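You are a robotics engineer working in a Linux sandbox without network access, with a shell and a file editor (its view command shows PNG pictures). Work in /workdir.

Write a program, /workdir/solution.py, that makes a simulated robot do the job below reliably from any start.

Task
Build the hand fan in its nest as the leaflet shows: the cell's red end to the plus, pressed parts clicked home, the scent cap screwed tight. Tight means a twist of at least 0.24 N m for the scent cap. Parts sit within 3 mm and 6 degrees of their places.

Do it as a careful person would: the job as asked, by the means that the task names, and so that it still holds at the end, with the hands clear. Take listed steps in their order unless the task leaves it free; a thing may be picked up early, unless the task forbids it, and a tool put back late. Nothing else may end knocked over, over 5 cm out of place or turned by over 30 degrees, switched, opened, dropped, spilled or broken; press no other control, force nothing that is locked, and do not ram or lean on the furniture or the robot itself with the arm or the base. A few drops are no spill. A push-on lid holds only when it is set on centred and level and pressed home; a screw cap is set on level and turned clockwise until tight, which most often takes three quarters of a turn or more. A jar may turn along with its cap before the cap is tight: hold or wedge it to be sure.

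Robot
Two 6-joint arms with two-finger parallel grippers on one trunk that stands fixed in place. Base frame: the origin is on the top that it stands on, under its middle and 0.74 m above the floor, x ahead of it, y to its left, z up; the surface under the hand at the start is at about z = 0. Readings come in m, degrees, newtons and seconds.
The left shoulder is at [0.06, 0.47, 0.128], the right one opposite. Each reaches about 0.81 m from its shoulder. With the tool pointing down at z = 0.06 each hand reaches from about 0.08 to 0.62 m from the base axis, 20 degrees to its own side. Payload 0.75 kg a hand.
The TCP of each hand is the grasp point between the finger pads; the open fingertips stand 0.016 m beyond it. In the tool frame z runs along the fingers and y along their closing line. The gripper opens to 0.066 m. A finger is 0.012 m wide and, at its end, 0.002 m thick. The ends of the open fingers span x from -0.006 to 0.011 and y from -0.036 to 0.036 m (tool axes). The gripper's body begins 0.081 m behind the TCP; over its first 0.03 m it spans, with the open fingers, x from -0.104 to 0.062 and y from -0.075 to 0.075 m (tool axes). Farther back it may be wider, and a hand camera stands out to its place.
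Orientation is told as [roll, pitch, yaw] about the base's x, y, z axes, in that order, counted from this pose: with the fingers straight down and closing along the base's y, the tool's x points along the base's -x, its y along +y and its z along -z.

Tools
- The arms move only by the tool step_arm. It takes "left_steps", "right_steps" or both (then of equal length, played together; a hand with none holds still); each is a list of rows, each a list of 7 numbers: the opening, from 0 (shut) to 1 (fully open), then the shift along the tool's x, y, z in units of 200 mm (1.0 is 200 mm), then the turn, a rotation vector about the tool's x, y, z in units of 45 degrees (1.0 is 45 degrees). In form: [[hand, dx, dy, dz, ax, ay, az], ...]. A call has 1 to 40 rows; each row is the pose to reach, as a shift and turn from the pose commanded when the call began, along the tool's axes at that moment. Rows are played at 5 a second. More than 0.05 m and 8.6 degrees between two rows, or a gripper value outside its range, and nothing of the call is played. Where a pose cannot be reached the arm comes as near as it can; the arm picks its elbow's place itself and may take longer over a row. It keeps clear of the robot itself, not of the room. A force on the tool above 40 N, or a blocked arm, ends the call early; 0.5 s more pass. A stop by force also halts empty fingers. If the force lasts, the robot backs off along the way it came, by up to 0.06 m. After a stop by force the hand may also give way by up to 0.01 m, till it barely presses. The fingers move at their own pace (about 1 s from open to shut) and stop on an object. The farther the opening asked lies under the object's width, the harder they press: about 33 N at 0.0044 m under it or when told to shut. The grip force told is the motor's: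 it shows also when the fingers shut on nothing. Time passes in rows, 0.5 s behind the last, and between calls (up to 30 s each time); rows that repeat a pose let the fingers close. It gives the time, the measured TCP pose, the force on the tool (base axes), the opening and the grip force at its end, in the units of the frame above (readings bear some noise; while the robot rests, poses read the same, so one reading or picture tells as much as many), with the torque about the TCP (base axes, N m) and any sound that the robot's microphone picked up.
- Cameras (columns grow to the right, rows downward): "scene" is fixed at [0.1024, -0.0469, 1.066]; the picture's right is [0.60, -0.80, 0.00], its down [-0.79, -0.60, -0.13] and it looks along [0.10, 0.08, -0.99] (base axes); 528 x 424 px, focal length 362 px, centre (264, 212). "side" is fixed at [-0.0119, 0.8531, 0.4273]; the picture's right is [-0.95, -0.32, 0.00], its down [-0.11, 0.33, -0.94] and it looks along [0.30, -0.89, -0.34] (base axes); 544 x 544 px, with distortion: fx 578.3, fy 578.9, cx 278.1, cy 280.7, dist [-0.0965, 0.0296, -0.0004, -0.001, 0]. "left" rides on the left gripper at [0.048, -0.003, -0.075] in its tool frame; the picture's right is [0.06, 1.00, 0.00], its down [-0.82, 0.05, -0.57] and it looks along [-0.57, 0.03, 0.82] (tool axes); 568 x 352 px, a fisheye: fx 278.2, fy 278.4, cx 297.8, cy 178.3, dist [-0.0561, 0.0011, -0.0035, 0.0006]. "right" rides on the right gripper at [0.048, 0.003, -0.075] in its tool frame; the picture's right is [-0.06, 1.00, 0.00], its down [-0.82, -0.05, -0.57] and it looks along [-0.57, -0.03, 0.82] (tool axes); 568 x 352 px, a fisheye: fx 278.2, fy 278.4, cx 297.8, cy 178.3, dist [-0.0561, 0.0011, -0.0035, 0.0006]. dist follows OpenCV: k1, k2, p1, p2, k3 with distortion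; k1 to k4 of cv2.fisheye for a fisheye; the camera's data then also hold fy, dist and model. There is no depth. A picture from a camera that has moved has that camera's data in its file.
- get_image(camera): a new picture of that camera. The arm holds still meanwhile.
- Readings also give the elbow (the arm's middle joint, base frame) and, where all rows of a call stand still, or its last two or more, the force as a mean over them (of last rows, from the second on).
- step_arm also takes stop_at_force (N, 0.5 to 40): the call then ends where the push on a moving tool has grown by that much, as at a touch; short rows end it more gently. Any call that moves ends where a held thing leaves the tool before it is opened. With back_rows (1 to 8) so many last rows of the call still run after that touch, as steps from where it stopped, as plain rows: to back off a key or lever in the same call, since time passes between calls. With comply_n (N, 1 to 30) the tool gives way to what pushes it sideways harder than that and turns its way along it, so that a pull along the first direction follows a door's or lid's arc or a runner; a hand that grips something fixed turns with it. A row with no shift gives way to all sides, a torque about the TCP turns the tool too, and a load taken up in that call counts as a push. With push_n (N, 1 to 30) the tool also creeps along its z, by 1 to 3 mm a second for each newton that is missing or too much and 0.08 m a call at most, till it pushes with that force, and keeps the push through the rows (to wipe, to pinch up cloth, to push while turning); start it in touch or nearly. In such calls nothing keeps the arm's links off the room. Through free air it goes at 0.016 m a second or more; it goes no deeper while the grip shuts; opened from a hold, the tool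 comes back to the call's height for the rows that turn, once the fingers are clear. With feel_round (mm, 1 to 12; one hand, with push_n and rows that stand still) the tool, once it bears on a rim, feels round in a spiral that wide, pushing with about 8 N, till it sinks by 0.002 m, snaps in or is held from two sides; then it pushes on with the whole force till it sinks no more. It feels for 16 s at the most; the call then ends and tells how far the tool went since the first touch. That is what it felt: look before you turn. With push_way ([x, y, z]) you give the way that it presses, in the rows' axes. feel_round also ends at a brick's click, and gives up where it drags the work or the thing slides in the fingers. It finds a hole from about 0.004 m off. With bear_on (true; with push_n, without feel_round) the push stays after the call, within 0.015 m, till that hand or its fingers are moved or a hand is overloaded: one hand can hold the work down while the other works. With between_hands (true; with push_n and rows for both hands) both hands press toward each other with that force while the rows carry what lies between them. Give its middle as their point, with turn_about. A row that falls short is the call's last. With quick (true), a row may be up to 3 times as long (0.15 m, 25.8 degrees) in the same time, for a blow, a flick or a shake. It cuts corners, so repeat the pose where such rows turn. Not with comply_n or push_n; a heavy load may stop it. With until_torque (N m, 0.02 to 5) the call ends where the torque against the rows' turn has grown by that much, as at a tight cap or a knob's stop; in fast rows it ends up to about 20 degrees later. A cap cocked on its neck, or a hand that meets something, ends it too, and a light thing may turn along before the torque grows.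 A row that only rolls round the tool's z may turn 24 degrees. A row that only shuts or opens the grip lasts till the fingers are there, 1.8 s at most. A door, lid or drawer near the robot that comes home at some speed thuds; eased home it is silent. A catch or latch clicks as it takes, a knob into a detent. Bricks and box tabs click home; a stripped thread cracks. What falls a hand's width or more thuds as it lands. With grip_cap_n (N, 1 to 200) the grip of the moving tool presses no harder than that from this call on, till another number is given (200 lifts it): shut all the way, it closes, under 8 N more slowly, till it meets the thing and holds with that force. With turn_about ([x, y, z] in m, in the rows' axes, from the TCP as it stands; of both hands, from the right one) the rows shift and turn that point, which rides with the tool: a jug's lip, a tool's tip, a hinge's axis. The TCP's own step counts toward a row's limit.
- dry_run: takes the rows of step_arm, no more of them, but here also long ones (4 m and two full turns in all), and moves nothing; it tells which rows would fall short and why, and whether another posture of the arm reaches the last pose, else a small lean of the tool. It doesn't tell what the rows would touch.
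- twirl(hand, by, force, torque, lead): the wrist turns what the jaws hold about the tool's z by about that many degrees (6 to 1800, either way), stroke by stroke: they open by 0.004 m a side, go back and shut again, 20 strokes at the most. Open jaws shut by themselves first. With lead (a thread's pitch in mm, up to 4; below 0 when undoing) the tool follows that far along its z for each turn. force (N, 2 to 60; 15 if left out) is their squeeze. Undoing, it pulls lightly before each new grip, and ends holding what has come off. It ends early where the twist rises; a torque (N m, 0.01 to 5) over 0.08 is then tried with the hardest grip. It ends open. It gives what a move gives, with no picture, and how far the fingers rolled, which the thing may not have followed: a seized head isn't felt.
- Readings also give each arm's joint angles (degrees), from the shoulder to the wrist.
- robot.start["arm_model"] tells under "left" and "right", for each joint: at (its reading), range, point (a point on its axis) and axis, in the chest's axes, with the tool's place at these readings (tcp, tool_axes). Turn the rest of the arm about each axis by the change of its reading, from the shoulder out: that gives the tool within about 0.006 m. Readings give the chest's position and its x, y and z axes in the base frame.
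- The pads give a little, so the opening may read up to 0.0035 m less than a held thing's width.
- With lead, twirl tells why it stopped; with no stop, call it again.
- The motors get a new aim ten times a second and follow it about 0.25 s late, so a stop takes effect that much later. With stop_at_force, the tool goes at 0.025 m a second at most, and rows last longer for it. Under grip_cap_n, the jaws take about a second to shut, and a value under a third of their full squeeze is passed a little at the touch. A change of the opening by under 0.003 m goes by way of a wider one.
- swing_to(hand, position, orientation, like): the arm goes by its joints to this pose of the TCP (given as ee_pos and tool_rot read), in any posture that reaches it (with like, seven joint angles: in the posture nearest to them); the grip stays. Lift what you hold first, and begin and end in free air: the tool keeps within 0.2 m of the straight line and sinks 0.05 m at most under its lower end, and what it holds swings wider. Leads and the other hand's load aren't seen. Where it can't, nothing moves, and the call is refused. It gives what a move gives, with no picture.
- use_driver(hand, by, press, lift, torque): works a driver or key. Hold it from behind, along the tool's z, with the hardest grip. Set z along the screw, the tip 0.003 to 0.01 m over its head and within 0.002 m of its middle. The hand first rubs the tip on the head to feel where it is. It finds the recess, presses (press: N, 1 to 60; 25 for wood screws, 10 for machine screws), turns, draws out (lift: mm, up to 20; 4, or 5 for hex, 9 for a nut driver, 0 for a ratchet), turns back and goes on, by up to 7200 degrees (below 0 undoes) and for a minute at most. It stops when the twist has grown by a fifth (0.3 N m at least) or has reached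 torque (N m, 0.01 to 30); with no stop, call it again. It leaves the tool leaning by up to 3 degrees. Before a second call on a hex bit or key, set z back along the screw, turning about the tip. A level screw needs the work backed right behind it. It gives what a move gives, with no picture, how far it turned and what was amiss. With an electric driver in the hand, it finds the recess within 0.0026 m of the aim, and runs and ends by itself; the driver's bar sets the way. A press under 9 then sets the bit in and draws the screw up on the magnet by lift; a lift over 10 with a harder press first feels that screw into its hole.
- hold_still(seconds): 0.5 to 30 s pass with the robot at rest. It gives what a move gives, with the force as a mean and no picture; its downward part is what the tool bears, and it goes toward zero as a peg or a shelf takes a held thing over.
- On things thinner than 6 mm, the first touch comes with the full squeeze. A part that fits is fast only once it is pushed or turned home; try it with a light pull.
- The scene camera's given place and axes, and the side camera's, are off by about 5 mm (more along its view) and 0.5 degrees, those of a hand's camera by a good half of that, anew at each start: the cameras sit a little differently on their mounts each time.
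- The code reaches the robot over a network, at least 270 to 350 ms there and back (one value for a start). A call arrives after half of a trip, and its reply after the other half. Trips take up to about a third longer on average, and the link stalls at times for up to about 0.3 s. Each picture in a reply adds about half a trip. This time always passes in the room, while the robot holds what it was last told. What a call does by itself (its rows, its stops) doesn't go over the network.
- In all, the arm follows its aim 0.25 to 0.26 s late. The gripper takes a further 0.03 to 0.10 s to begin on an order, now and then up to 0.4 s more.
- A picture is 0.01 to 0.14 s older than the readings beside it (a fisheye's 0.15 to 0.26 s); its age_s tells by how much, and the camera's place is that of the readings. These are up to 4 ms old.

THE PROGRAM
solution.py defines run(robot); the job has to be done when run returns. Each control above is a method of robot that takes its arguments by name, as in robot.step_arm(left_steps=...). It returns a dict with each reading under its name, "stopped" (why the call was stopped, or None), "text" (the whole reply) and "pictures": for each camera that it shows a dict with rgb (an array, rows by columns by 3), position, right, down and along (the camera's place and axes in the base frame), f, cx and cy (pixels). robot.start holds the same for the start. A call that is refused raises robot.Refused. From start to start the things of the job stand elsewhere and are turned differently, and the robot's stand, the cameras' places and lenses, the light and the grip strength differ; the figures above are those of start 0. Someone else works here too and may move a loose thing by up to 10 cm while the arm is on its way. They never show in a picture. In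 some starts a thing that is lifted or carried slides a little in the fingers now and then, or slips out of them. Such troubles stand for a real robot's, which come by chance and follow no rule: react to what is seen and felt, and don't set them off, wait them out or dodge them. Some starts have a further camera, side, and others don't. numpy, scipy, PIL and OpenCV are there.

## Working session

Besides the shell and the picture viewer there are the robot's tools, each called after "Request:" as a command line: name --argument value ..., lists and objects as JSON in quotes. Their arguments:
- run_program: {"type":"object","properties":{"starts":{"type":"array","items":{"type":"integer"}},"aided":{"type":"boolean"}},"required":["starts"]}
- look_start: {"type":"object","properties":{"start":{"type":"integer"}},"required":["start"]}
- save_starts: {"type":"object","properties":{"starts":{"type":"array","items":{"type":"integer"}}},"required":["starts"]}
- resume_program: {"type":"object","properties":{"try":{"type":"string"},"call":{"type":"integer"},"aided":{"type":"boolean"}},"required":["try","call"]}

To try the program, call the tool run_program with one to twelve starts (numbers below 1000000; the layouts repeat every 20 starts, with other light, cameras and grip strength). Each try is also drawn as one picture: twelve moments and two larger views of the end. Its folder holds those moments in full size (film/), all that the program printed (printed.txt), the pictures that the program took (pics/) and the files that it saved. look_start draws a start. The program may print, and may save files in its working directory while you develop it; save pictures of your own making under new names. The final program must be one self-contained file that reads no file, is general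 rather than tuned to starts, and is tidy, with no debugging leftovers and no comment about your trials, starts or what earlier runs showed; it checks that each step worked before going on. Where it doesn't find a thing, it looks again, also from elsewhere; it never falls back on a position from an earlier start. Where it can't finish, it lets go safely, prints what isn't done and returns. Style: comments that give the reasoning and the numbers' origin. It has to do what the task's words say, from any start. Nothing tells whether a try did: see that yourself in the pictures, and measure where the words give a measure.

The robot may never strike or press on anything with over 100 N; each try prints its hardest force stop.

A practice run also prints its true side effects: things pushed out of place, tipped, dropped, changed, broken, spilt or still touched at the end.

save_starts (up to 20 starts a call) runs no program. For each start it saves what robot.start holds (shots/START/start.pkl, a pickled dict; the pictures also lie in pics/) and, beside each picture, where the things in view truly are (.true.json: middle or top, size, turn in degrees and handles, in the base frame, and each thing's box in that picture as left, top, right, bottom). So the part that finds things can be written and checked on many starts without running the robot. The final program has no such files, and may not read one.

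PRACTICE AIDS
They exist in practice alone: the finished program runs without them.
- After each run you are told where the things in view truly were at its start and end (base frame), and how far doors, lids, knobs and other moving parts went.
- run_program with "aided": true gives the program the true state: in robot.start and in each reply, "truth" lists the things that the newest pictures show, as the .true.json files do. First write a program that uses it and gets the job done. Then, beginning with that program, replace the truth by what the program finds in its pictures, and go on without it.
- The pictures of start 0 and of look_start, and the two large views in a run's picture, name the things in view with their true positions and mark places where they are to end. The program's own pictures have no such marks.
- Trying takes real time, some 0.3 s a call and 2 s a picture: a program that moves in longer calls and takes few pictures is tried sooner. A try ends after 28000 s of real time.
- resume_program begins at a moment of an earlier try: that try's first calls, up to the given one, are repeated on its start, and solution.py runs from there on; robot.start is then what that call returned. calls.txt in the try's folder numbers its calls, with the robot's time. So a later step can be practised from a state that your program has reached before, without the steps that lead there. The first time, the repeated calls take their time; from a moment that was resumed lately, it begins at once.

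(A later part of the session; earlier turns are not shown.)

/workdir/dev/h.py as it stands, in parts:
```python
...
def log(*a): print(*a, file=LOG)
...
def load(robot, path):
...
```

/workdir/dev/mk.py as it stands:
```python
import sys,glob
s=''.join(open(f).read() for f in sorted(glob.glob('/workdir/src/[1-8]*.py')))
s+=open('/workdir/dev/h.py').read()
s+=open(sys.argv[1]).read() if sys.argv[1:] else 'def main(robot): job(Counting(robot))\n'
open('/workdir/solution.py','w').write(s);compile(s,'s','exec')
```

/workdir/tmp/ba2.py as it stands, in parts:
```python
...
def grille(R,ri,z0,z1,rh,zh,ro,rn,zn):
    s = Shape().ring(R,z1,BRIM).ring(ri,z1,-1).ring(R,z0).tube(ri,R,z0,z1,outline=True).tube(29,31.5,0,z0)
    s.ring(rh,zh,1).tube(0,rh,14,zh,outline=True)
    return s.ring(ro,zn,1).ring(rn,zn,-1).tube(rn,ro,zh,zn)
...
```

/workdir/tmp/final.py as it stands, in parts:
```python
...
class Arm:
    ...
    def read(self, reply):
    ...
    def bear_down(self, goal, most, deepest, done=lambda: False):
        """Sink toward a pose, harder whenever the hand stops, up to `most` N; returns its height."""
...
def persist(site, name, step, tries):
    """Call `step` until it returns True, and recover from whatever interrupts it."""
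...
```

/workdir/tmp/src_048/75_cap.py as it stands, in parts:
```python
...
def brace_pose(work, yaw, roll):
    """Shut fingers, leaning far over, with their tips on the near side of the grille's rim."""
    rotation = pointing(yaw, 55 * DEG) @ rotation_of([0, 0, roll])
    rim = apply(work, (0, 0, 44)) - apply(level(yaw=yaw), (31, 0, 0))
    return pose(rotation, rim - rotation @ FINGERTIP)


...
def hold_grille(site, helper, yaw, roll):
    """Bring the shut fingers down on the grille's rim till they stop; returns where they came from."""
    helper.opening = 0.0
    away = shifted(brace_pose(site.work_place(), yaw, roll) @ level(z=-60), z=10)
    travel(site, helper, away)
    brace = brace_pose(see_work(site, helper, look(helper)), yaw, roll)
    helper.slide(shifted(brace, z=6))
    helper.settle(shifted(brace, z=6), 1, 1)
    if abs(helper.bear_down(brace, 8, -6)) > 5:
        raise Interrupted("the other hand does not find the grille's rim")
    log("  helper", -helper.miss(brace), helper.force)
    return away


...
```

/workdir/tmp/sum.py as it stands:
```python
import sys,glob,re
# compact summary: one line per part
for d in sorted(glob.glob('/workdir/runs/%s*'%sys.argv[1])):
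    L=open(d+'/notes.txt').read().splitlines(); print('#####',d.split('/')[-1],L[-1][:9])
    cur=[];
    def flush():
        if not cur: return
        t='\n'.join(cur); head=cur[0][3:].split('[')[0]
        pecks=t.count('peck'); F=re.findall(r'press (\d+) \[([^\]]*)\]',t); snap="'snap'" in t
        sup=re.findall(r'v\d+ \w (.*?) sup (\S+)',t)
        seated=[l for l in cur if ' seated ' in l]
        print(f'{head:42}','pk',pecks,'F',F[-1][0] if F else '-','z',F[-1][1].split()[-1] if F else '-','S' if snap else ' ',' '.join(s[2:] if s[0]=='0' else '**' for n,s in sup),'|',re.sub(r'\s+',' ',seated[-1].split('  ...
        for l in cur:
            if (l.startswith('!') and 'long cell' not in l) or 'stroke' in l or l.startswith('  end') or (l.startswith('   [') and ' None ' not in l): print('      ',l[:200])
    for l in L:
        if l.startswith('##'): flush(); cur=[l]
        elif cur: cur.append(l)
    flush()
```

```bash
cd /workdir; python3 tmp/sum.py 050 | cut -c1-190 | grep -v "pk [01] .* S\|^speed board.*pk 1\|^power key.*pk 1\|^scent pad.*pk 1\|^front shell.*pk 1\|False.*pk 0" | grep -v "not to be seen"
```

```text
##### 050_start81 cpu 115.0
       !m hand fan leaflet [560.  47. 133.] -> [562.  48. 133.] tilt 0
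handle cover left True lean 10             pk 3 F 2 z 0.65 S 96 97 92 95 94 80 95 89 77 93 89 78 | 
scent cap left True lean 10                pk 1 F 4 z 2.81   78 76 98 74 92 64 | 
tighten left                               pk 0 F - z -   65 69 | 
         stroke 0.29 0.05 [] ['grille [400  39  53] y156 t0', 'nt cap [400  39  70] y29 t0']
         stroke 0.29 0.05 [] ['grille [400  39  53] y143 t0', 'nt cap [400  39  70] y12 t0']
         end ['grille [400  39  53] y144 t0', 'nt cap [400  39  70] y14 t0']
##### 050_start82 cpu 124.1
handle cover left True lean 0              pk 1 F 22 z -2.74   93 98 95 ** ** 78 97 | 
       !! fitting the handle cover it has slid in the fingers [' cover [310 171  65] y-90 t2'] [' cover [310 171  65] y-90 t2'] None
scent cap left True lean 10                pk 1 F 4 z 3.22   85 78 96 92 98 64 | 
tighten left                               pk 0 F - z -   65 65 | 
         stroke 0.24 0.07 [] ['grille [399  40  53] y63 t0', 'nt cap [399  40  70] y-138 t0']
         stroke 0.24 0.07 [] ['grille [400  41  53] y52 t0', 'nt cap [400  41  70] y-154 t0']
         end ['grille [400  40  53] y52 t0', 'nt cap [400  40  70] y-153 t0']
       !! tightening the scent cap it took a twist of only about 0.24 N m ['grille [400  40  53] y52 t0', 'nt cap [400  40  70] y-153 t0'] ['grille [400  40  53] y52 t0', 'nt cap [400  40  7
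tighten left                               pk 0 F - z -   64 66 | 
         stroke 0.26 0.05 [] ['grille [400  40  53] y46 t0', 'nt cap [400  40  70] y-160 t0']
         stroke 0.28 0.05 [] ['grille [400  41  53] y37 t0', 'nt cap [400  41  70] y-169 t0']
         end ['grille [400  41  53] y38 t0', 'nt cap [400  41  70] y-168 t0']
##### 050_start84 cpu 129.6
five-blade impeller right True lean 10     pk 0 F - z -   97 91 90 25 | 
       !! fitting the five-blade impeller it has turned in the fingers ['peller [ 451 -154   59] y143 t1'] ['peller [ 451 -154   59] y143 t1'] None
          [621] step_arm stopped in row 1 (right hand): the held thing left the tool; the commanded pose is now the measured one ['stopped in row 1 (right hand): the held thing left the tool
       !! fitting the back grille stopped in row 1 (right hand): the held thing left the tool; the commanded pose is now the measured one ['grille [ 234 -268   15] y-107 t0'] ['grille [ 234 
scent cap right True lean 10               pk 1 F 4 z 3.5   95 85 ** 98 ** 66 | 
tighten right                              pk 0 F - z -   65 56 | 
         stroke 0.34 0.07 [] ['grille [449 -59  53] y-117 t1', 'nt cap [449 -59  70] y60 t1']
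         stroke 0.22 0.07 [] ['grille [451 -55  56] y-127 t6', 'nt cap [451 -54  73] y48 t6']
         end ['grille [449 -60  53] y-127 t0', 'nt cap [449 -60  70] y48 t0']
       !! tightening the scent cap it took a twist of only about 0.22 N m ['grille [449 -60  53] y-127 t0', 'nt cap [449 -60  70] y48 t0'] ['grille [449 -60  53] y-127 t0', 'nt cap [449 -60 
tighten right                              pk 0 F - z -   64 58 | 
         stroke 0.33 0.07 [] ['grille [449 -60  53] y-141 t0', 'nt cap [449 -60  70] y34 t0']
         stroke 0.31 0.07 [] ['grille [449 -60  53] y-151 t1', 'nt cap [449 -59  70] y21 t1']
         end ['grille [449 -60  53] y-151 t0', 'nt cap [449 -60  70] y22 t0']
##### 050_start85 cpu 128.4
scent cap right True lean 10               pk 1 F 4 z 3.17   87 81 98 98 98 69 | 
tighten left                               pk 0 F - z -   63 67 | 
         stroke 0.23 0.07 [] ['grille [400 -11  53] y-127 t0', 'nt cap [400 -11  70] y1 t0']
         stroke 0.20 0.07 [] ['grille [400 -11  53] y-154 t0', 'nt cap [400 -11  70] y-29 t0']
         end ['grille [400 -11  53] y-153 t0', 'nt cap [400 -11  70] y-28 t0']
       !! tightening the scent cap it took a twist of only about 0.20 N m ['grille [400 -11  53] y-153 t0', 'nt cap [400 -11  70] y-28 t0'] ['grille [400 -11  53] y-153 t0', 'nt cap [400 -11
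tighten left                               pk 0 F - z -   63 67 | 
         stroke 0.28 0.06 [] ['grille [400 -11  53] y-172 t0', 'nt cap [400 -11  70] y-47 t0']
         stroke 0.24 0.06 [] ['grille [400 -11  53] y154 t0', 'nt cap [400 -11  70] y-82 t0']
         end ['grille [400 -11  53] y154 t0', 'nt cap [400 -11  70] y-81 t0']
##### 050_start86 cpu 111.4
speed board left True lean 0               pk 0 F - z -   03 | 
       !! fitting the speed board it is no longer where it was [' board [ 86 226  14] y-116 t0'] [' board [ 86 226  14] y-116 t0'] None
       !m speed board [100. 146.  14.] -> [ 86. 226.  14.] tilt 0
scent cap left True lean 0                 pk 1 F 4 z 2.86   77 76 92 98 ** 64 | 
tighten left                               pk 0 F - z -   62 66 | 
         stroke 0.31 0.07 [] ['grille [400  89  53] y-71 t0', 'nt cap [400  89  70] y73 t0']
         stroke 0.29 0.07 [] ['grille [401  90  53] y-83 t0', 'nt cap [401  89  70] y57 t0']
         end ['grille [401  89  53] y-82 t0', 'nt cap [401  89  70] y58 t0']
##### 050_start87 cpu 99.13
scent cap left True lean 10                pk 1 F 4 z 2.97   88 79 ** 90 ** 68 | 
tighten left                               pk 0 F - z -   66 71 | 
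         stroke 0.27 0.04 [] ['grille [401  39  53] y-47 t0', 'nt cap [401  39  70] y-146 t0']
         stroke 0.23 0.04 [] ['grille [401  39  53] y-71 t0', 'nt cap [401  39  70] y-172 t0']
         end ['grille [401  39  53] y-71 t0', 'nt cap [401  39  70] y-171 t0']
       !! tightening the scent cap it took a twist of only about 0.23 N m ['grille [401  39  53] y-71 t0', 'nt cap [401  39  70] y-171 t0'] ['grille [401  39  53] y-71 t0', 'nt cap [401  39 
tighten left                               pk 0 F - z -   69 69 | 
         stroke 0.26 0.04 [] ['grille [400  39  53] y-84 t0', 'nt cap [400  39  70] y176 t0']
         stroke 0.25 0.04 [] ['grille [401  39  53] y-109 t0', 'nt cap [401  39  70] y150 t0']
         end ['grille [401  39  53] y-109 t0', 'nt cap [401  39  70] y151 t0']
##### 050_start88 cpu 165.9
          [273] step_arm stopped in row 14 (left hand): the held thing left the tool; the commanded pose is now the measured one ['stopped in row 14 (left hand): the held thing left the tool
       !! fitting the five-blade impeller stopped in row 14 (left hand): the held thing left the tool; the commanded pose is now the measured one ['peller [ 159 -134   15] y2 t22'] ['peller 
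##### 050_start89 cpu 99.59
          [373] step_arm stopped in row 8 (right hand): the held thing left the tool; the commanded pose is now the measured one ['stopped in row 8 (right hand): the held thing left the tool
       !! fitting the short cell stopped in row 8 (right hand): the held thing left the tool; the commanded pose is now the measured one ['t cell [ 240 -133    9] y77 t39'] ['t cell [ 240 -1
scent cap right True lean 10               pk 1 F 4 z 3.79   85 87 83 88 85 85 | 
tighten left                               pk 0 F - z -   65 67 | 
         stroke 0.31 0.05 [] ['grille [301 -60  53] y83 t0', 'nt cap [301 -60  70] y-126 t0']
         stroke 0.30 0.05 [] ['grille [301 -60  53] y76 t0', 'nt cap [301 -60  70] y-137 t0']
         end ['grille [301 -61  53] y77 t0', 'nt cap [301 -61  70] y-136 t0']
```

```bash
cd /workdir; for s in 85 84 87 82; do echo == $s; awk '/^## scent cap/{f=1} f{print}' runs/050_start$s/notes.txt | grep -v '^  v\|press\|    F\|peck\|~\|checkp' | awk '/turn/{a[n++]=$0;next} {for(i=n-6;i<n;i++)if(i>=0)print a[i]; n=0; print}' | cut -c1-130; done
```

```text
== 85
## scent cap right True lean 10 [400.01 -12.81  67.1 ]
  miss [0.74 0.31 0.97] width 29.3 23.0
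    turn 0 -15 0.13 inf [ 1.29 -0.36  1.83] 29.3 []
    turn 15 -30 0.13 inf [ 1.28 -0.52  1.65] 29.3 []
    turn 30 -45 0.17 inf [ 1.21 -0.52  1.6 ] 29.3 []
    turn 45 -60 0.12 inf [ 1.15 -0.13  1.5 ] 29.3 []
  miss [-1.25  0.01 -0.11] width 28.7 30.0
    turn 75 15 0.17 0.09 [ 1.57 -0.42 -0.05] 28.7 []
    turn 90 0 0.10 0.09 [ 1.51 -0.42 -0.01] 28.7 []
    turn 105 -15 0.14 0.09 [ 1.51 -0.93 -0.34] 28.7 []
    turn 120 -30 0.13 0.09 [ 1.24 -1.29 -0.36] 28.7 []
    turn 135 -45 0.14 0.09 [ 1.39 -1.1  -0.31] 28.7 []
    turn 150 -60 0.16 0.09 [ 1.48 -1.06 -0.39] 28.7 []
  miss [-0.12  0.38  2.95] width 28.9 30.3
  miss [0.53 0.11 0.26] width 29.0 29.9
    turn 180 15 0.14 0.11 [ 0.37 -0.18 -0.34] 29.0 []
    turn 195 0 0.10 0.11 [ 0.67 -0.28 -0.24] 29.0 []
    turn 210 -15 0.12 0.11 [ 0.81 -0.58 -0.37] 29.0 []
    turn 225 -30 0.14 0.11 [ 0.92 -0.99 -0.43] 29.0 []
    turn 240 -45 0.16 0.11 [ 1.24 -1.41 -0.62] 29.0 []
    turn 255 -60 0.15 0.11 [ 1.16 -1.69 -0.83] 29.0 []
  miss [-0.2   0.73  1.14] width 28.7 29.8
    turn 285 15 0.16 0.11 [-0.   -0.91 -1.11] 28.7 []
    turn 300 0 0.14 0.11 [ 0.17 -1.13 -1.4 ] 28.7 []
    turn 315 -15 0.09 0.11 [ 0.25 -0.99 -1.51] 28.7 []
    turn 330 -30 0.12 0.11 [ 0.54 -1.22 -1.58] 28.7 []
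    turn 345 -45 0.13 0.11 [ 0.54 -1.21 -1.6 ] 28.7 []
    turn 360 -60 0.22 0.11 [ 0.5  -1.63 -1.68] 28.7 []
  miss [ 0.3   0.46 -0.76] width 29.2 30.2
    turn 390 15 0.14 0.10 [ 0.77 -0.75  0.25] 29.2 []
    turn 405 0 0.11 0.10 [ 0.88 -0.94  0.26] 29.2 []
    turn 420 -15 0.16 0.10 [ 0.87 -0.92  0.11] 29.2 []
    turn 435 -30 0.11 0.10 [ 1.09 -1.27 -0.21] 29.2 []
    turn 450 -45 0.15 0.10 [ 1.3  -1.04 -0.22] 29.2 []
    turn 465 -60 0.14 0.10 [ 1.1  -1.66 -0.12] 29.2 []
  miss [ 0.   -0.23  0.36] width 28.6 29.8
    turn 495 15 0.17 0.09 [ 1.06  0.14 -0.74] 28.6 []
    turn 510 0 0.16 0.09 [ 1.29 -0.   -0.71] 28.6 []
    turn 525 -15 0.15 0.09 [ 1.54 -0.29 -0.94] 28.6 []
    turn 540 -30 0.17 0.09 [ 2.   -0.79 -0.83] 28.6 []
    turn 555 -45 0.12 0.09 [ 2.03 -1.03 -1.11] 28.6 []
    turn 570 -60 0.17 0.09 [ 2.17 -1.42 -1.02] 28.6 []
  miss [-0.35 -0.43 -0.82] width 29.0 29.8
    turn 600 15 0.14 0.10 [1.01 0.15 0.37] 29.0 []
    turn 615 0 0.12 0.10 [ 1.56 -0.04  0.51] 29.0 []
    turn 630 -15 0.15 0.10 [ 1.76 -0.18  0.17] 29.0 []
    turn 645 -30 0.13 0.10 [ 2.15 -0.57  0.29] 29.0 []
    turn 660 -45 0.14 0.10 [ 2.3  -1.15  0.25] 29.0 []
    turn 675 -60 0.16 0.10 [ 2.47 -1.72  0.06] 29.0 []
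  miss [ 0.43  0.26 -0.44] width 28.5 30.4
    turn 690 30 0.27 0.08 [ 0.04 -0.37 -0.21] 28.5 []
    turn 705 15 0.33 0.08 [ 0.56 -0.21 -0.09] 28.5 []
    turn 720 0 0.29 0.08 [ 0.82 -0.4  -0.51] 28.8 []
    turn 735 -15 0.32 0.08 [ 1.03 -0.34 -0.65] 29.2 []
## tighten left [450.  90.]
  helper [0.84 1.12 1.13] [3.3 2.2 5.5]
  miss [-0.61  0.97 -0.66] width 28.8 29.8
  stroke 0.23 0.07 [] ['grille [400 -11  53] y-127 t0', 'nt cap [400 -11  70] y1 t0']
  miss [-0.3   0.37  0.17] width 28.5 30.4
  flick [] ['grille [400 -11  53] y-131 t0', 'nt cap [400 -11  70] y-4 t0']
  miss [-0.06 -0.71 -0.12] width 28.6 29.9
  flick [] ['grille [400 -11  53] y-134 t0', 'nt cap [400 -11  70] y-8 t0']
  miss [-0.52 -0.18  0.33] width 29.2 29.8
  flick [] ['grille [400 -11  53] y-137 t0', 'nt cap [400 -11  70] y-12 t0']
  miss [-0.22  0.19  0.05] width 28.6 30.0
  stroke 0.20 0.07 [] ['grille [400 -11  53] y-154 t0', 'nt cap [400 -11  70] y-29 t0']
  end ['grille [400 -11  53] y-153 t0', 'nt cap [400 -11  70] y-28 t0']
!! tightening the scent cap it took a twist of only about 0.20 N m ['grille [400 -11  53] y-153 t0', 'nt cap [400 -11  70] y-28 t0
## tighten left [450.  90.]
  helper [1.57 0.62 1.3 ] [5.1 1.9 5. ]
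  miss [-0.31  0.1  -0.67] width 28.6 30.2
  stroke 0.28 0.06 [] ['grille [400 -11  53] y-172 t0', 'nt cap [400 -11  70] y-47 t0']
  miss [-0.38  0.54 -0.18] width 28.8 30.0
  flick [] ['grille [400 -11  53] y-175 t0', 'nt cap [400 -11  70] y-50 t0']
  miss [ 0.04 -0.38 -0.14] width 28.7 30.4
  flick [] ['grille [400 -11  53] y-180 t0', 'nt cap [400 -11  70] y-55 t0']
  miss [-0.05  0.39 -0.46] width 28.400000000000002 30.9
  flick [] ['grille [400 -11  53] y175 t0', 'nt cap [400 -11  70] y-61 t0']
  miss [0.23 0.07 0.44] width 28.8 29.6
  stroke 0.24 0.06 [] ['grille [400 -11  53] y154 t0', 'nt cap [400 -11  70] y-82 t0']
  end ['grille [400 -11  53] y154 t0', 'nt cap [400 -11  70] y-81 t0']
cpu 128.419317406
== 84
## scent cap right True lean 10 [448.94 -64.96  67.1 ]
  miss [ 0.63 -0.88  0.16] width 28.9 22.3
    turn 0 -15 0.12 inf [0.23 0.12 1.95] 28.8 []
    turn 15 -30 0.17 inf [0.26 0.34 1.77] 28.8 []
    turn 30 -45 0.11 inf [0.26 0.57 1.66] 28.8 []
    turn 45 -60 0.15 inf [0.5  0.89 1.7 ] 28.8 []
  miss [-0.38  1.35 -0.79] width 28.6 24.9
    turn 90 15 0.12 0.09 [-0.62 -1.01  0.1 ] 28.6 []
    turn 105 0 0.10 0.09 [-0.85 -0.97  0.11] 28.6 []
    turn 120 -15 0.13 0.09 [-0.42 -0.39 -0.12] 28.6 []
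    turn 135 -30 0.17 0.09 [-0.08  0.46 -0.12] 28.6 []
    turn 150 -45 0.16 0.09 [ 0.07  0.89 -0.1 ] 28.6 []
    turn 165 -60 0.20 0.09 [ 0.36  1.21 -0.11] 28.6 []
  miss [-0.46  1.75 -0.19] width 28.8 24.5
    turn 210 15 0.08 0.07 [-0.83 -1.34 -0.42] 28.8 []
    turn 225 0 0.16 0.07 [ 0.13 -0.49 -0.54] 28.8 []
    turn 240 -15 0.10 0.07 [-0.14  0.06 -0.66] 28.8 []
    turn 255 -30 0.12 0.07 [-0.42  0.41 -0.71] 28.8 []
    turn 270 -45 0.19 0.07 [-0.45  0.88 -0.73] 28.8 []
    turn 285 -60 0.14 0.07 [-0.33  1.14 -0.61] 28.8 []
  miss [-1.66 -0.8  -0.47] width 28.8 23.6
    turn 330 15 0.16 0.08 [ 0.29 -0.5   0.28] 28.8 []
    turn 345 0 0.11 0.08 [-0.04 -0.75  0.18] 28.8 []
    turn 360 -15 0.13 0.08 [-0.35 -0.41 -0.14] 28.8 []
    turn 375 -30 0.13 0.08 [-0.25 -0.38 -0.09] 28.8 []
    turn 390 -45 0.16 0.08 [-0.19 -0.67  0.06] 28.8 []
    turn 405 -60 0.18 0.08 [-0.21 -0.33  0.12] 28.8 []
  miss [-0.9  -0.63  0.21] width 28.7 24.9
    turn 450 15 0.15 0.08 [ 0.75 -0.29 -0.26] 28.7 []
    turn 465 0 0.10 0.08 [ 0.85 -0.2  -0.57] 28.7 []
    turn 480 -15 0.11 0.08 [ 0.91 -0.2  -0.66] 28.7 []
    turn 495 -30 0.13 0.08 [ 1.12 -0.49 -0.72] 28.7 []
    turn 510 -45 0.18 0.08 [ 1.11 -0.33 -0.91] 28.7 []
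    turn 525 -60 0.16 0.08 [ 1.11 -0.33 -0.67] 28.7 []
  miss [-0.48  1.03  0.21] width 28.8 24.6
    turn 570 15 0.14 0.09 [-0.22 -1.04 -0.62] 28.8 []
    turn 585 0 0.11 0.09 [-0.63 -0.45 -1.01] 28.8 []
    turn 600 -15 0.15 0.09 [-0.71 -0.32 -1.07] 28.8 []
    turn 615 -30 0.16 0.09 [-0.71  0.04 -1.2 ] 28.8 []
    turn 630 -45 0.15 0.09 [-0.57  0.26 -1.32] 28.9 []
    turn 645 -60 0.19 0.09 [-0.5   0.4  -1.29] 28.8 []
  miss [-1.87 -1.21 -1.17] width 28.8 25.3
    turn 660 45 0.15 0.09 [ 1.15 -0.31  1.07] 28.8 []
    turn 675 30 0.15 0.09 [ 1.14 -0.44  1.03] 28.8 []
    turn 690 15 0.24 0.09 [ 0.95 -0.84  1.15] 28.8 []
    turn 705 0 0.35 0.09 [ 0.65 -0.77  0.86] 28.8 []
    turn 720 -15 0.33 0.09 [-0.02 -0.26  0.23] 28.9 []
    turn 735 -30 0.26 0.09 [ 0.    0.   -0.02] 29.2 []
## tighten right [270. -90.]
  helper [-0.15 -1.01  1.25] [-1.7  0.5 13.3]
  miss [-0.43 -0.43  0.41] width 29.1 26.2
  stroke 0.34 0.07 [] ['grille [449 -59  53] y-117 t1', 'nt cap [449 -59  70] y60 t1']
  miss [-0.51 -0.76  0.44] width 28.5 25.5
  flick [] ['grille [452 -55  56] y-117 t6', 'nt cap [452 -54  73] y59 t6']
  miss [-1.6   0.    0.64] width 28.8 24.7
  flick [] ['grille [452 -54  57] y-118 t8', 'nt cap [453 -52  74] y57 t8']
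  miss [-0.61  0.9  -0.47] width 28.5 24.9
  flick [] ['grille [453 -52  58] y-118 t11', 'nt cap [454 -49  75] y57 t11']
  miss [-0.86 -0.96  0.33] width 29.1 24.6
  stroke 0.22 0.07 [] ['grille [451 -55  56] y-127 t6', 'nt cap [451 -54  73] y48 t6']
  end ['grille [449 -60  53] y-127 t0', 'nt cap [449 -60  70] y48 t0']
!! tightening the scent cap it took a twist of only about 0.22 N m ['grille [449 -60  53] y-127 t0', 'nt cap [449 -60  70] y48 t0'
## tighten right [270. -90.]
  helper [-0.1  -1.07  1.4 ] [-7.3  8.2 13.1]
  miss [-0.8   0.1   1.27] width 29.1 25.0
  stroke 0.33 0.07 [] ['grille [449 -60  53] y-141 t0', 'nt cap [449 -60  70] y34 t0']
  miss [-0.04 -0.14  0.68] width 28.7 26.4
  flick [] ['grille [449 -60  53] y-144 t0', 'nt cap [449 -60  70] y28 t0']
  miss [-0.36  0.05  0.49] width 29.0 24.6
  flick [] ['grille [449 -60  53] y-146 t0', 'nt cap [449 -60  70] y26 t1']
  miss [-0.55  0.89  0.49] width 29.1 25.4
  flick [] ['grille [449 -60  53] y-147 t0', 'nt cap [449 -60  70] y25 t1']
  miss [-0.63  0.73  0.37] width 29.2 24.8
  stroke 0.31 0.07 [] ['grille [449 -60  53] y-151 t1', 'nt cap [449 -59  70] y21 t1']
  end ['grille [449 -60  53] y-151 t0', 'nt cap [449 -60  70] y22 t0']
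cpu 129.684203023
== 87
## scent cap right False lean 0 [170.   0.   0.]
  miss [-0.25  0.07  1.33] width 29.2 22.7
  down -0.5729860206104256
  plan 0.4619803381144633 0.46198032583125764
## scent cap left True lean 10 [403.95  41.73  67.1 ]
  miss [ 1.41 -1.21  1.75] width 29.0 22.9
    turn 0 -15 0.08 inf [ 0.18 -0.77  1.48] 28.9 []
    turn 15 -30 0.12 inf [ 0.22 -0.91  1.42] 28.9 []
    turn 30 -45 0.10 inf [ 0.34 -1.07  1.51] 28.9 []
    turn 45 -60 0.13 inf [ 0.41 -1.18  1.55] 28.9 []
  miss [ 0.58  0.57 -1.22] width 29.0 25.9
    turn 90 15 0.08 0.05 [-0.55 -0.87 -0.15] 29.0 []
    turn 105 0 0.08 0.05 [-0.52 -0.86 -0.01] 29.0 []
    turn 120 -15 0.10 0.05 [-0.12 -0.58 -0.02] 29.0 []
    turn 135 -30 0.09 0.05 [-0.01 -0.64  0.02] 29.0 []
    turn 150 -45 0.09 0.05 [ 0.01 -0.8   0.01] 29.0 []
    turn 165 -60 0.13 0.05 [ 0.14 -1.    0.04] 29.0 []
  miss [ 0.61 -0.08 -0.11] width 29.3 24.3
    turn 210 15 0.06 0.07 [-0.36 -0.33 -0.96] 29.3 []
    turn 225 0 0.05 0.07 [-0.11 -0.25 -1.  ] 29.3 []
    turn 240 -15 0.05 0.07 [ 0.01  0.05 -0.93] 29.3 []
    turn 255 -30 0.08 0.07 [ 0.22 -0.09 -0.88] 29.3 []
    turn 270 -45 0.07 0.07 [ 0.45 -0.26 -0.89] 29.3 []
    turn 285 -60 0.11 0.07 [ 0.81 -0.43 -0.84] 29.3 []
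  miss [ 0.73 -0.07  1.87] width 29.1 24.6
    turn 330 15 0.12 0.08 [ 0.19 -0.32 -1.97] 29.1 []
    turn 345 0 0.08 0.08 [-0.04  0.34 -2.13] 29.1 []
    turn 360 -15 0.08 0.08 [ 0.   -0.08 -2.12] 29.1 []
    turn 375 -30 0.10 0.08 [ 0.39 -0.22 -2.06] 29.1 []
    turn 390 -45 0.11 0.08 [ 0.72 -0.4  -2.08] 29.1 []
    turn 405 -60 0.11 0.08 [ 1.03 -0.66 -2.03] 29.1 []
  miss [ 0.37  0.16 -0.12] width 29.0 24.4
    turn 450 15 0.09 0.07 [-0.24 -0.5  -0.17] 29.0 []
    turn 465 0 0.09 0.07 [-0.17 -0.46 -0.2 ] 29.0 []
    turn 480 -15 0.08 0.07 [-0.06 -0.53 -0.1 ] 29.0 []
    turn 495 -30 0.07 0.07 [ 0.06 -0.66 -0.16] 29.0 []
    turn 510 -45 0.15 0.07 [ 0.21 -0.85 -0.07] 29.0 []
    turn 525 -60 0.10 0.07 [ 0.44 -1.08 -0.05] 29.0 []
  miss [ 0.09  0.07 -0.82] width 28.9 24.8
    turn 570 15 0.12 0.08 [-0.28 -0.78  0.45] 28.9 []
    turn 585 0 0.08 0.08 [-0.19 -0.67  0.3 ] 28.9 []
    turn 600 -15 0.08 0.08 [-0.2  -0.83  0.3 ] 28.9 []
    turn 615 -30 0.11 0.08 [-0.25 -1.05  0.33] 28.9 []
    turn 630 -45 0.11 0.08 [-0.21 -1.14  0.32] 28.9 []
    turn 645 -60 0.11 0.08 [-0.19 -1.4   0.44] 28.9 []
  miss [0.44 0.21 1.68] width 28.9 24.9
    turn 660 45 0.06 0.05 [-0.19 -0.79 -2.46] 28.9 []
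    turn 675 30 0.10 0.05 [-0.22 -0.57 -2.46] 28.9 []
    turn 690 15 0.23 0.05 [-0.06 -0.58 -2.54] 28.9 []
    turn 705 0 0.24 0.05 [-0.81 -0.12 -2.41] 28.8 []
    turn 720 -15 0.27 0.05 [-0.14 -0.17 -2.42] 28.8 []
    turn 735 -30 0.28 0.05 [ 0.57  1.26 -2.6 ] 29.0 []
## tighten left [440.  90.]
  helper [1.43 0.27 0.8 ] [4.5 5.4 4. ]
  miss [-0.23  0.26  2.04] width 28.6 25.0
  stroke 0.27 0.04 [] ['grille [401  39  53] y-47 t0', 'nt cap [401  39  70] y-146 t0']
  miss [-0.66 -0.24  0.46] width 28.8 24.7
  flick [] ['grille [401  39  53] y-50 t0', 'nt cap [401  39  70] y-150 t0']
  miss [-0.93  0.29  0.33] width 28.9 24.9
  flick [] ['grille [401  39  53] y-54 t0', 'nt cap [401  39  70] y-154 t0']
  miss [-0.75 -0.31 -0.46] width 28.7 26.1
  flick [] ['grille [401  39  53] y-58 t0', 'nt cap [401  39  70] y-158 t0']
  miss [-1.08  0.41 -0.5 ] width 28.7 24.1
  stroke 0.23 0.04 [] ['grille [401  39  53] y-71 t0', 'nt cap [401  39  70] y-172 t0']
  end ['grille [401  39  53] y-71 t0', 'nt cap [401  39  70] y-171 t0']
!! tightening the scent cap it took a twist of only about 0.23 N m ['grille [401  39  53] y-71 t0', 'nt cap [401  39  70] y-171 t0
## tighten left [440.  90.]
  helper [0.5  1.37 0.95] [4.8 5.3 4.5]
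  miss [-0.1   0.69 -1.26] width 28.7 25.5
  stroke 0.26 0.04 [] ['grille [400  39  53] y-84 t0', 'nt cap [400  39  70] y176 t0']
  miss [-0.03  0.3  -1.66] width 28.9 26.0
  flick [] ['grille [400  39  53] y-87 t0', 'nt cap [400  39  70] y172 t0']
  miss [-0.04 -0.01 -0.06] width 28.7 24.6
  flick [] ['grille [400  39  53] y-91 t0', 'nt cap [400  39  70] y168 t0']
  miss [-0.17 -0.65  0.36] width 28.8 23.8
  flick [] ['grille [400  39  53] y-95 t0', 'nt cap [401  39  70] y165 t0']
  miss [-0.26  0.58 -0.18] width 29.1 25.8
  stroke 0.25 0.04 [] ['grille [401  39  53] y-109 t0', 'nt cap [401  39  70] y150 t0']
  end ['grille [401  39  53] y-109 t0', 'nt cap [401  39  70] y151 t0']
cpu 99.13666843600001
== 82
## scent cap right False lean 10 [170.   0.   0.]
  miss [-0.4  -0.01  0.18] width 28.7 23.6
  down -0.20189766263601783
  plan 0.44445239544727383 0.44445228769728995
## scent cap left True lean 10 [396.64  42.2   67.1 ]
  miss [ 0.77  0.75 -0.3 ] width 29.2 22.3
    turn 0 -15 0.09 inf [-0.47  0.35  1.64] 29.2 []
    turn 15 -30 0.09 inf [-0.23  0.12  1.65] 29.2 []
    turn 30 -45 0.11 inf [-0.12  0.02  1.61] 29.2 []
    turn 45 -60 0.12 inf [-0.16  0.05  1.39] 29.2 []
  miss [ 0.67  1.05 -1.02] width 29.3 24.0
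    turn 90 15 0.13 0.07 [-0.91  0.17  0.28] 29.3 []
    turn 105 0 0.08 0.07 [-0.81  0.26 -0.13] 29.3 []
    turn 120 -15 0.09 0.07 [-0.58  0.36 -0.03] 29.0 []
    turn 135 -30 0.10 0.07 [-0.48  0.32 -0.12] 29.0 []
    turn 150 -45 0.14 0.07 [-0.37  0.43 -0.42] 29.0 []
    turn 165 -60 0.10 0.07 [-0.24  0.48 -0.48] 29.0 []
  miss [-0.22 -0.22  0.23] width 29.0 24.3
    turn 210 15 0.15 0.01 [-0.16  0.43 -0.59] 29.0 []
    turn 225 0 0.12 0.01 [-0.3   0.48 -0.68] 29.0 []
    turn 240 -15 0.11 0.01 [-0.2  -0.07 -0.91] 29.0 []
    turn 255 -30 0.14 0.01 [-0.35 -0.   -0.88] 29.0 []
    turn 270 -45 0.10 0.01 [-0.41  0.   -0.98] 29.0 []
    turn 285 -60 0.13 0.01 [-0.57  0.15 -1.17] 29.0 []
  miss [-0.49  0.33 -0.45] width 29.1 25.2
    turn 330 15 0.09 0.06 [-0.21  0.59  0.3 ] 29.1 []
    turn 345 0 0.15 0.06 [-0.1   0.23 -0.11] 29.1 []
    turn 360 -15 0.12 0.06 [-0.19  0.12 -0.26] 29.1 []
    turn 375 -30 0.12 0.06 [-0.38  0.11 -0.4 ] 29.1 []
    turn 390 -45 0.11 0.06 [-0.62  0.2  -0.4 ] 29.1 []
    turn 405 -60 0.13 0.06 [-0.66  0.14 -0.47] 29.1 []
  miss [ 0.23 -0.28 -0.26] width 28.9 24.6
    turn 450 15 0.11 0.07 [-0.54  0.56 -0.  ] 28.9 []
    turn 465 0 0.10 0.07 [-0.56  0.79 -0.06] 28.9 []
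    turn 480 -15 0.15 0.07 [-0.6   0.7  -0.18] 28.9 []
    turn 495 -30 0.09 0.07 [-0.82  0.6  -0.23] 28.9 []
    turn 510 -45 0.10 0.07 [-0.9   0.72 -0.67] 28.9 []
    turn 525 -60 0.10 0.07 [-0.91  0.71 -0.71] 28.9 []
  miss [ 0.19 -0.04 -0.02] width 28.8 24.8
    turn 570 15 0.15 0.06 [-0.41 -0.26 -0.08] 28.8 []
    turn 585 0 0.12 0.06 [-0.45 -0.01 -0.46] 28.8 []
    turn 600 -15 0.12 0.06 [-0.25 -0.5  -0.7 ] 28.8 []
    turn 615 -30 0.08 0.06 [-0.3  -0.25 -0.78] 28.8 []
    turn 630 -45 0.10 0.06 [-0.41 -0.07 -0.8 ] 28.8 []
    turn 645 -60 0.10 0.06 [-0.41 -0.03 -0.91] 28.8 []
  miss [-0.62  0.18 -0.56] width 29.1 24.2
    turn 660 45 0.10 0.07 [ 0.49 -0.35  0.52] 29.1 []
    turn 675 30 0.15 0.07 [-0.07  0.11  0.61] 29.1 []
    turn 690 15 0.25 0.07 [-0.14  0.09  0.43] 29.1 []
    turn 705 0 0.24 0.07 [-0.6   0.15  0.01] 29.1 []
    turn 720 -15 0.27 0.07 [-0.67  0.19 -0.57] 28.8 []
    turn 735 -30 0.29 0.07 [-0.69  0.03 -0.92] 28.7 []
## tighten left [450.  90.]
  helper [0.58 0.19 0.35] [-2.8 -2.8 13.6]
  miss [ 0.07 -0.33 -0.36] width 29.0 24.3
  stroke 0.24 0.07 [] ['grille [399  40  53] y63 t0', 'nt cap [399  40  70] y-138 t0']
  miss [-0.45 -0.31 -0.11] width 29.1 25.5
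  flick [] ['grille [399  40  53] y61 t0', 'nt cap [399  40  70] y-141 t0']
  miss [-0.38 -0.8   2.25] width 29.0 25.1
  flick [] ['grille [400  40  53] y59 t0', 'nt cap [400  40  70] y-147 t0']
  miss [-0.7   0.22 -1.01] width 28.9 24.8
  flick [] ['grille [400  41  53] y57 t0', 'nt cap [400  41  70] y-149 t0']
  miss [-0.98 -0.14 -0.22] width 28.7 24.3
  stroke 0.24 0.07 [] ['grille [400  41  53] y52 t0', 'nt cap [400  41  70] y-154 t0']
  end ['grille [400  40  53] y52 t0', 'nt cap [400  40  70] y-153 t0']
!! tightening the scent cap it took a twist of only about 0.24 N m ['grille [400  40  53] y52 t0', 'nt cap [400  40  70] y-153 t0'
## tighten left [450.  90.]
  helper [0.01 1.76 0.6 ] [-6.4 -6.5 13.4]
  miss [ 0.6  -1.22  0.21] width 28.7 25.1
  stroke 0.26 0.05 [] ['grille [400  40  53] y46 t0', 'nt cap [400  40  70] y-160 t0']
  miss [-0.06 -0.82  0.12] width 29.0 25.0
  flick [] ['grille [400  41  53] y46 t0', 'nt cap [400  41  70] y-160 t0']
  miss [-0.43 -0.19  0.72] width 28.9 24.7
  flick [] ['grille [400  41  53] y45 t0', 'nt cap [400  41  70] y-161 t0']
  miss [-0.65  0.03 -0.12] width 29.2 24.6
  flick [] ['grille [400  41  53] y44 t0', 'nt cap [400  41  70] y-162 t0']
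  miss [-0.81 -0.13 -0.6 ] width 29.1 25.8
  stroke 0.28 0.05 [] ['grille [400  41  53] y37 t0', 'nt cap [400  41  70] y-169 t0']
  end ['grille [400  41  53] y38 t0', 'nt cap [400  41  70] y-168 t0']
cpu 124.164542418
```

View /workdir/runs/050_start88/film.png

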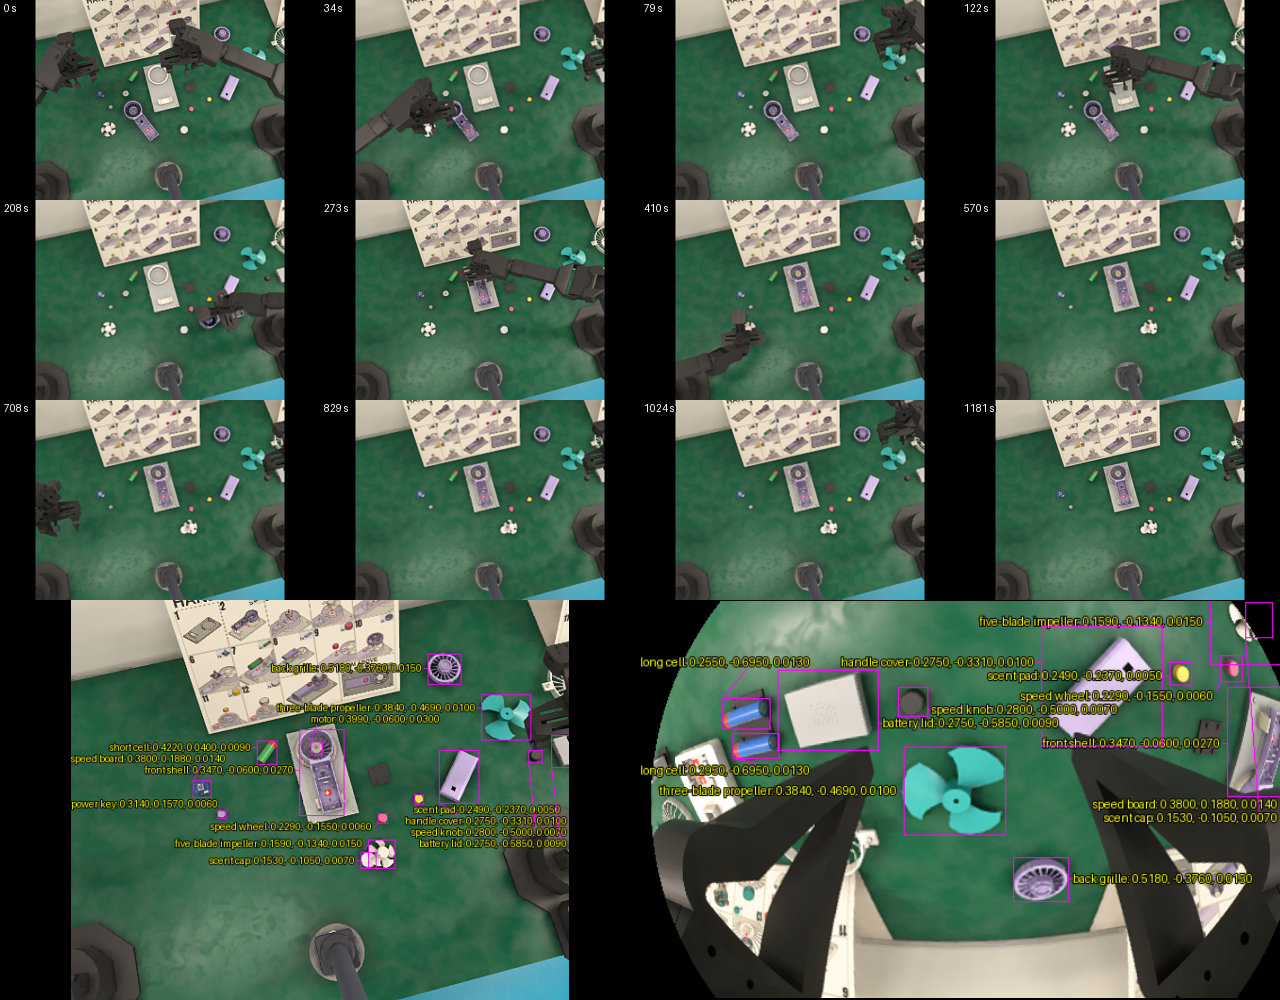

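```bash
cd /workdir; grep -h 'checkpoint done\(9\|10\)' runs/050_start8[45]/notes.txt; python3 - <<'E'
p='src/75_cap.py'; s=open(p).read()
s=s.replace('''    """Shut fingers, leaning far over, with their tips on the near side of the grille's rim."""''','''    """Shut fingers, leaning far over, with their tips on the near side of the grille.

    They bear 9 mm inside the edge of the shell's foot, so that they cannot tip it.
    """''').replace('(31, 0, 0))','(26, 0, 0))').replace('helper.bear_down(brace, 8, -6)','helper.bear_down(brace, 18, -6)')
open(p,'w').write(s)
E
cat > dev/exp_t.py <<'E'
def main(robot):
    site,_=load(robot,'/workdir/runs/050_start%s/state_done10.pkl'%START)
    site.arms[0].robot.get_image(camera='scene')
    log(persist(site,'t',tighten,1))
E
(echo 'START=85'; cat dev/exp_t.py) > tmp/e.py; python3 dev/mk.py tmp/e.py
```

```text
== checkpoint done9 call 787
== checkpoint done10 call 932
== checkpoint done9 call 575
== checkpoint done10 call 745
```

Request:
resume_program --try "050_start85" --call 745 --aided true

```text
start 85: the program ran to its end; ended at 1224 s after 101 calls; force stops 0; side effects: none; picture: runs/051_start85/film.png
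truly, at the start (base frame, m): front shell middle [0.381, 0.114, 0.017], turned -102.0 degrees; power key middle [0.467, 0.021, 0.006], turned -104.0 degrees; speed board middle [0.305, 0.357, 0.014], turned 100.0 degrees; scent pad middle [0.259, -0.302, 0.005], turned 49.0 degrees; motor middle [0.402, 0.207, 0.014], turned -141.0 degrees; five-blade impeller middle [0.309, 0.23, 0.008], turned 0.0 degrees; short cell middle [0.387, -0.23, 0.009], turned 35.0 degrees; handle cover middle [0.416, -0.136, 0.01], turned -106.0 degrees; speed wheel middle [0.174, -0.069, 0.006], turned 170.0 degrees; back grille middle [0.263, -0.225, 0.015], turned -94.0 degrees; scent cap middle [0.164, -0.235, 0.007], turned 109.0 degrees; short cell rest middle [0.32, -0.125, 0.004], turned 0.0 degrees; hand fan leaflet middle [0.591, -0.002, 0.133], turned -90.0 degrees; three-blade propeller middle [0.384, -0.419, 0.01], turned -70.0 degrees; speed knob middle [0.28, -0.45, 0.007], turned -90.0 degrees
truly, at the end (base frame, m): front shell middle [0.348, -0.009, 0.027], turned -90.0 degrees; power key middle [0.345, -0.01, 0.028], turned 101.0 degrees; speed board middle [0.345, -0.01, 0.049], turned -89.0 degrees; scent pad middle [0.401, -0.009, 0.068], turned -21.0 degrees; motor middle [0.401, -0.009, 0.03], turned -162.0 degrees; five-blade impeller middle [0.4, -0.01, 0.043], turned -33.0 degrees; short cell middle [0.295, -0.01, 0.037], turned -90.0 degrees; handle cover middle [0.311, -0.01, 0.046], turned -90.0 degrees; speed wheel middle [0.345, -0.01, 0.061], turned 151.0 degrees; back grille middle [0.401, -0.009, 0.053], turned -117.0 degrees; scent cap middle [0.401, -0.009, 0.07], turned 3.0 degrees; short cell rest middle [0.32, -0.125, 0.004], turned 0.0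 degrees; hand fan leaflet middle [0.591, -0.002, 0.133], turned -90.0 degrees; speed knob middle [0.28, -0.45, 0.007], turned -90.0 degrees; battery lid middle [0.275, -0.535, 0.009], turned -88.0 degrees; three-blade propeller middle [0.384, -0.419, 0.01], turned -70.0 degrees
```

```bash
cd /workdir; grep -v miss runs/051*/notes.txt | cut -c1-150; (echo 'START=84'; cat dev/exp_t.py) > tmp/e.py; python3 dev/mk.py tmp/e.py
```

```text
## tighten left [450.  90.]
  v0 l work sup 0.67 n 796 [ 0.13  0.16  2.23 -0.01  0.17  0.18]
  v1 r work sup 0.66 n 425 [-0.84  0.3   1.2   0.09  0.08 -0.1 ]
  helper [1.72 1.69 0.41] [-6.4 -2.9 22.9]
  stroke 0.29 0.05 [] ['grille [401  -9  53] y-115 t0', 'nt cap [401  -9  70] y5 t0']
  flick [] ['grille [401  -9  53] y-115 t0', 'nt cap [401  -9  70] y4 t0']
  flick [] ['grille [401  -9  53] y-116 t0', 'nt cap [401  -9  70] y4 t0']
  flick [] ['grille [401  -9  53] y-116 t0', 'nt cap [401  -9  70] y3 t0']
  stroke 0.29 0.05 [] ['grille [401  -9  53] y-117 t0', 'nt cap [401  -9  70] y2 t0']
  end ['grille [401  -9  53] y-117 t0', 'nt cap [401  -9  70] y3 t0']
True
cpu 3.3418260340000003
```

Request:
resume_program --try "050_start84" --call 932 --aided true

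```text
start 84: the program ran to its end; ended at 1344 s after 19 calls; force stops 0; side effects: none; picture: runs/052_start84/film.png
truly, at the start (base frame, m): front shell middle [0.395, 0.095, 0.017], turned -75.0 degrees; power key middle [0.26, 0.136, 0.006], turned 166.0 degrees; speed board middle [0.587, 0.236, 0.014], turned 156.0 degrees; scent pad middle [0.292, -0.167, 0.005], turned 30.0 degrees; motor middle [0.479, -0.137, 0.014], turned -86.0 degrees; five-blade impeller middle [0.468, 0.277, 0.008], turned -43.0 degrees; short cell middle [0.242, -0.106, 0.009], turned 11.0 degrees; handle cover middle [0.485, -0.23, 0.01], turned 30.0 degrees; speed wheel middle [0.238, -0.347, 0.006], turned -103.0 degrees; back grille middle [0.371, -0.313, 0.015], turned -129.0 degrees; scent cap middle [0.558, -0.375, 0.007], turned 52.0 degrees; short cell rest middle [0.37, -0.175, 0.004], turned 0.0 degrees; three-blade propeller middle [0.434, -0.469, 0.01], turned -70.0 degrees; speed knob middle [0.33, -0.5, 0.007], turned -90.0 degrees; hand fan leaflet middle [0.639, -0.06, 0.133], turned -90.0 degrees; battery lid middle [0.325, -0.585, 0.009], turned -88.0 degrees
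truly, at the end (base frame, m): front shell middle [0.397, -0.06, 0.027], turned -90.0 degrees; power key middle [0.393, -0.06, 0.028], turned 56.0 degrees; speed board middle [0.393, -0.061, 0.049], turned -89.0 degrees; scent pad middle [0.446, -0.062, 0.055], turned 4.0 degrees; motor middle [0.449, -0.061, 0.03], turned -86.0 degrees; five-blade impeller middle [0.45, -0.061, 0.042], turned 47.0 degrees; short cell middle [0.343, -0.061, 0.038], turned -90.0 degrees; handle cover middle [0.36, -0.06, 0.045], turned -90.0 degrees; speed wheel middle [0.393, -0.061, 0.061], turned -143.0 degrees; back grille middle [0.254, -0.451, 0.015], turned -142.0 degrees; scent cap middle [0.449, -0.061, 0.056], turned 13.0 degrees; short cell rest middle [0.37, -0.175, 0.004], turned 0.0 degrees; hand fan leaflet middle [0.639, -0.06, 0.133], turned -90.0 degrees; three-blade propeller middle [0.434, -0.469, 0.01], turned -70.0 degrees
t: the work is not as it should be
```

```bash
cd /workdir; grep -v miss runs/052*/notes.txt | cut -c1-150
```

```text
## tighten right [270. -90.]
  v0 r work sup 0.37 n 718 [-0.49  0.24  0.91  0.54 -0.29 -0.09]
  v1 l work sup 0.31 n 491 [-1.57 -0.85 -0.09  0.01 -0.02  0.26]
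      ~ 946 None [0.   0.14 0.83] [ 9.8  7.1 -0.9] [ 0.13  0.    0.13  0.2  -0.2   0.15]
!! t the work is not as it should be ['grille [ 254 -451   15] y-142 t0', 'nt cap [449 -61  56] y13 t0'] ['grille [ 254 -451   15] y-142 t0', 'nt cap 
False
cpu 2.778087376
```

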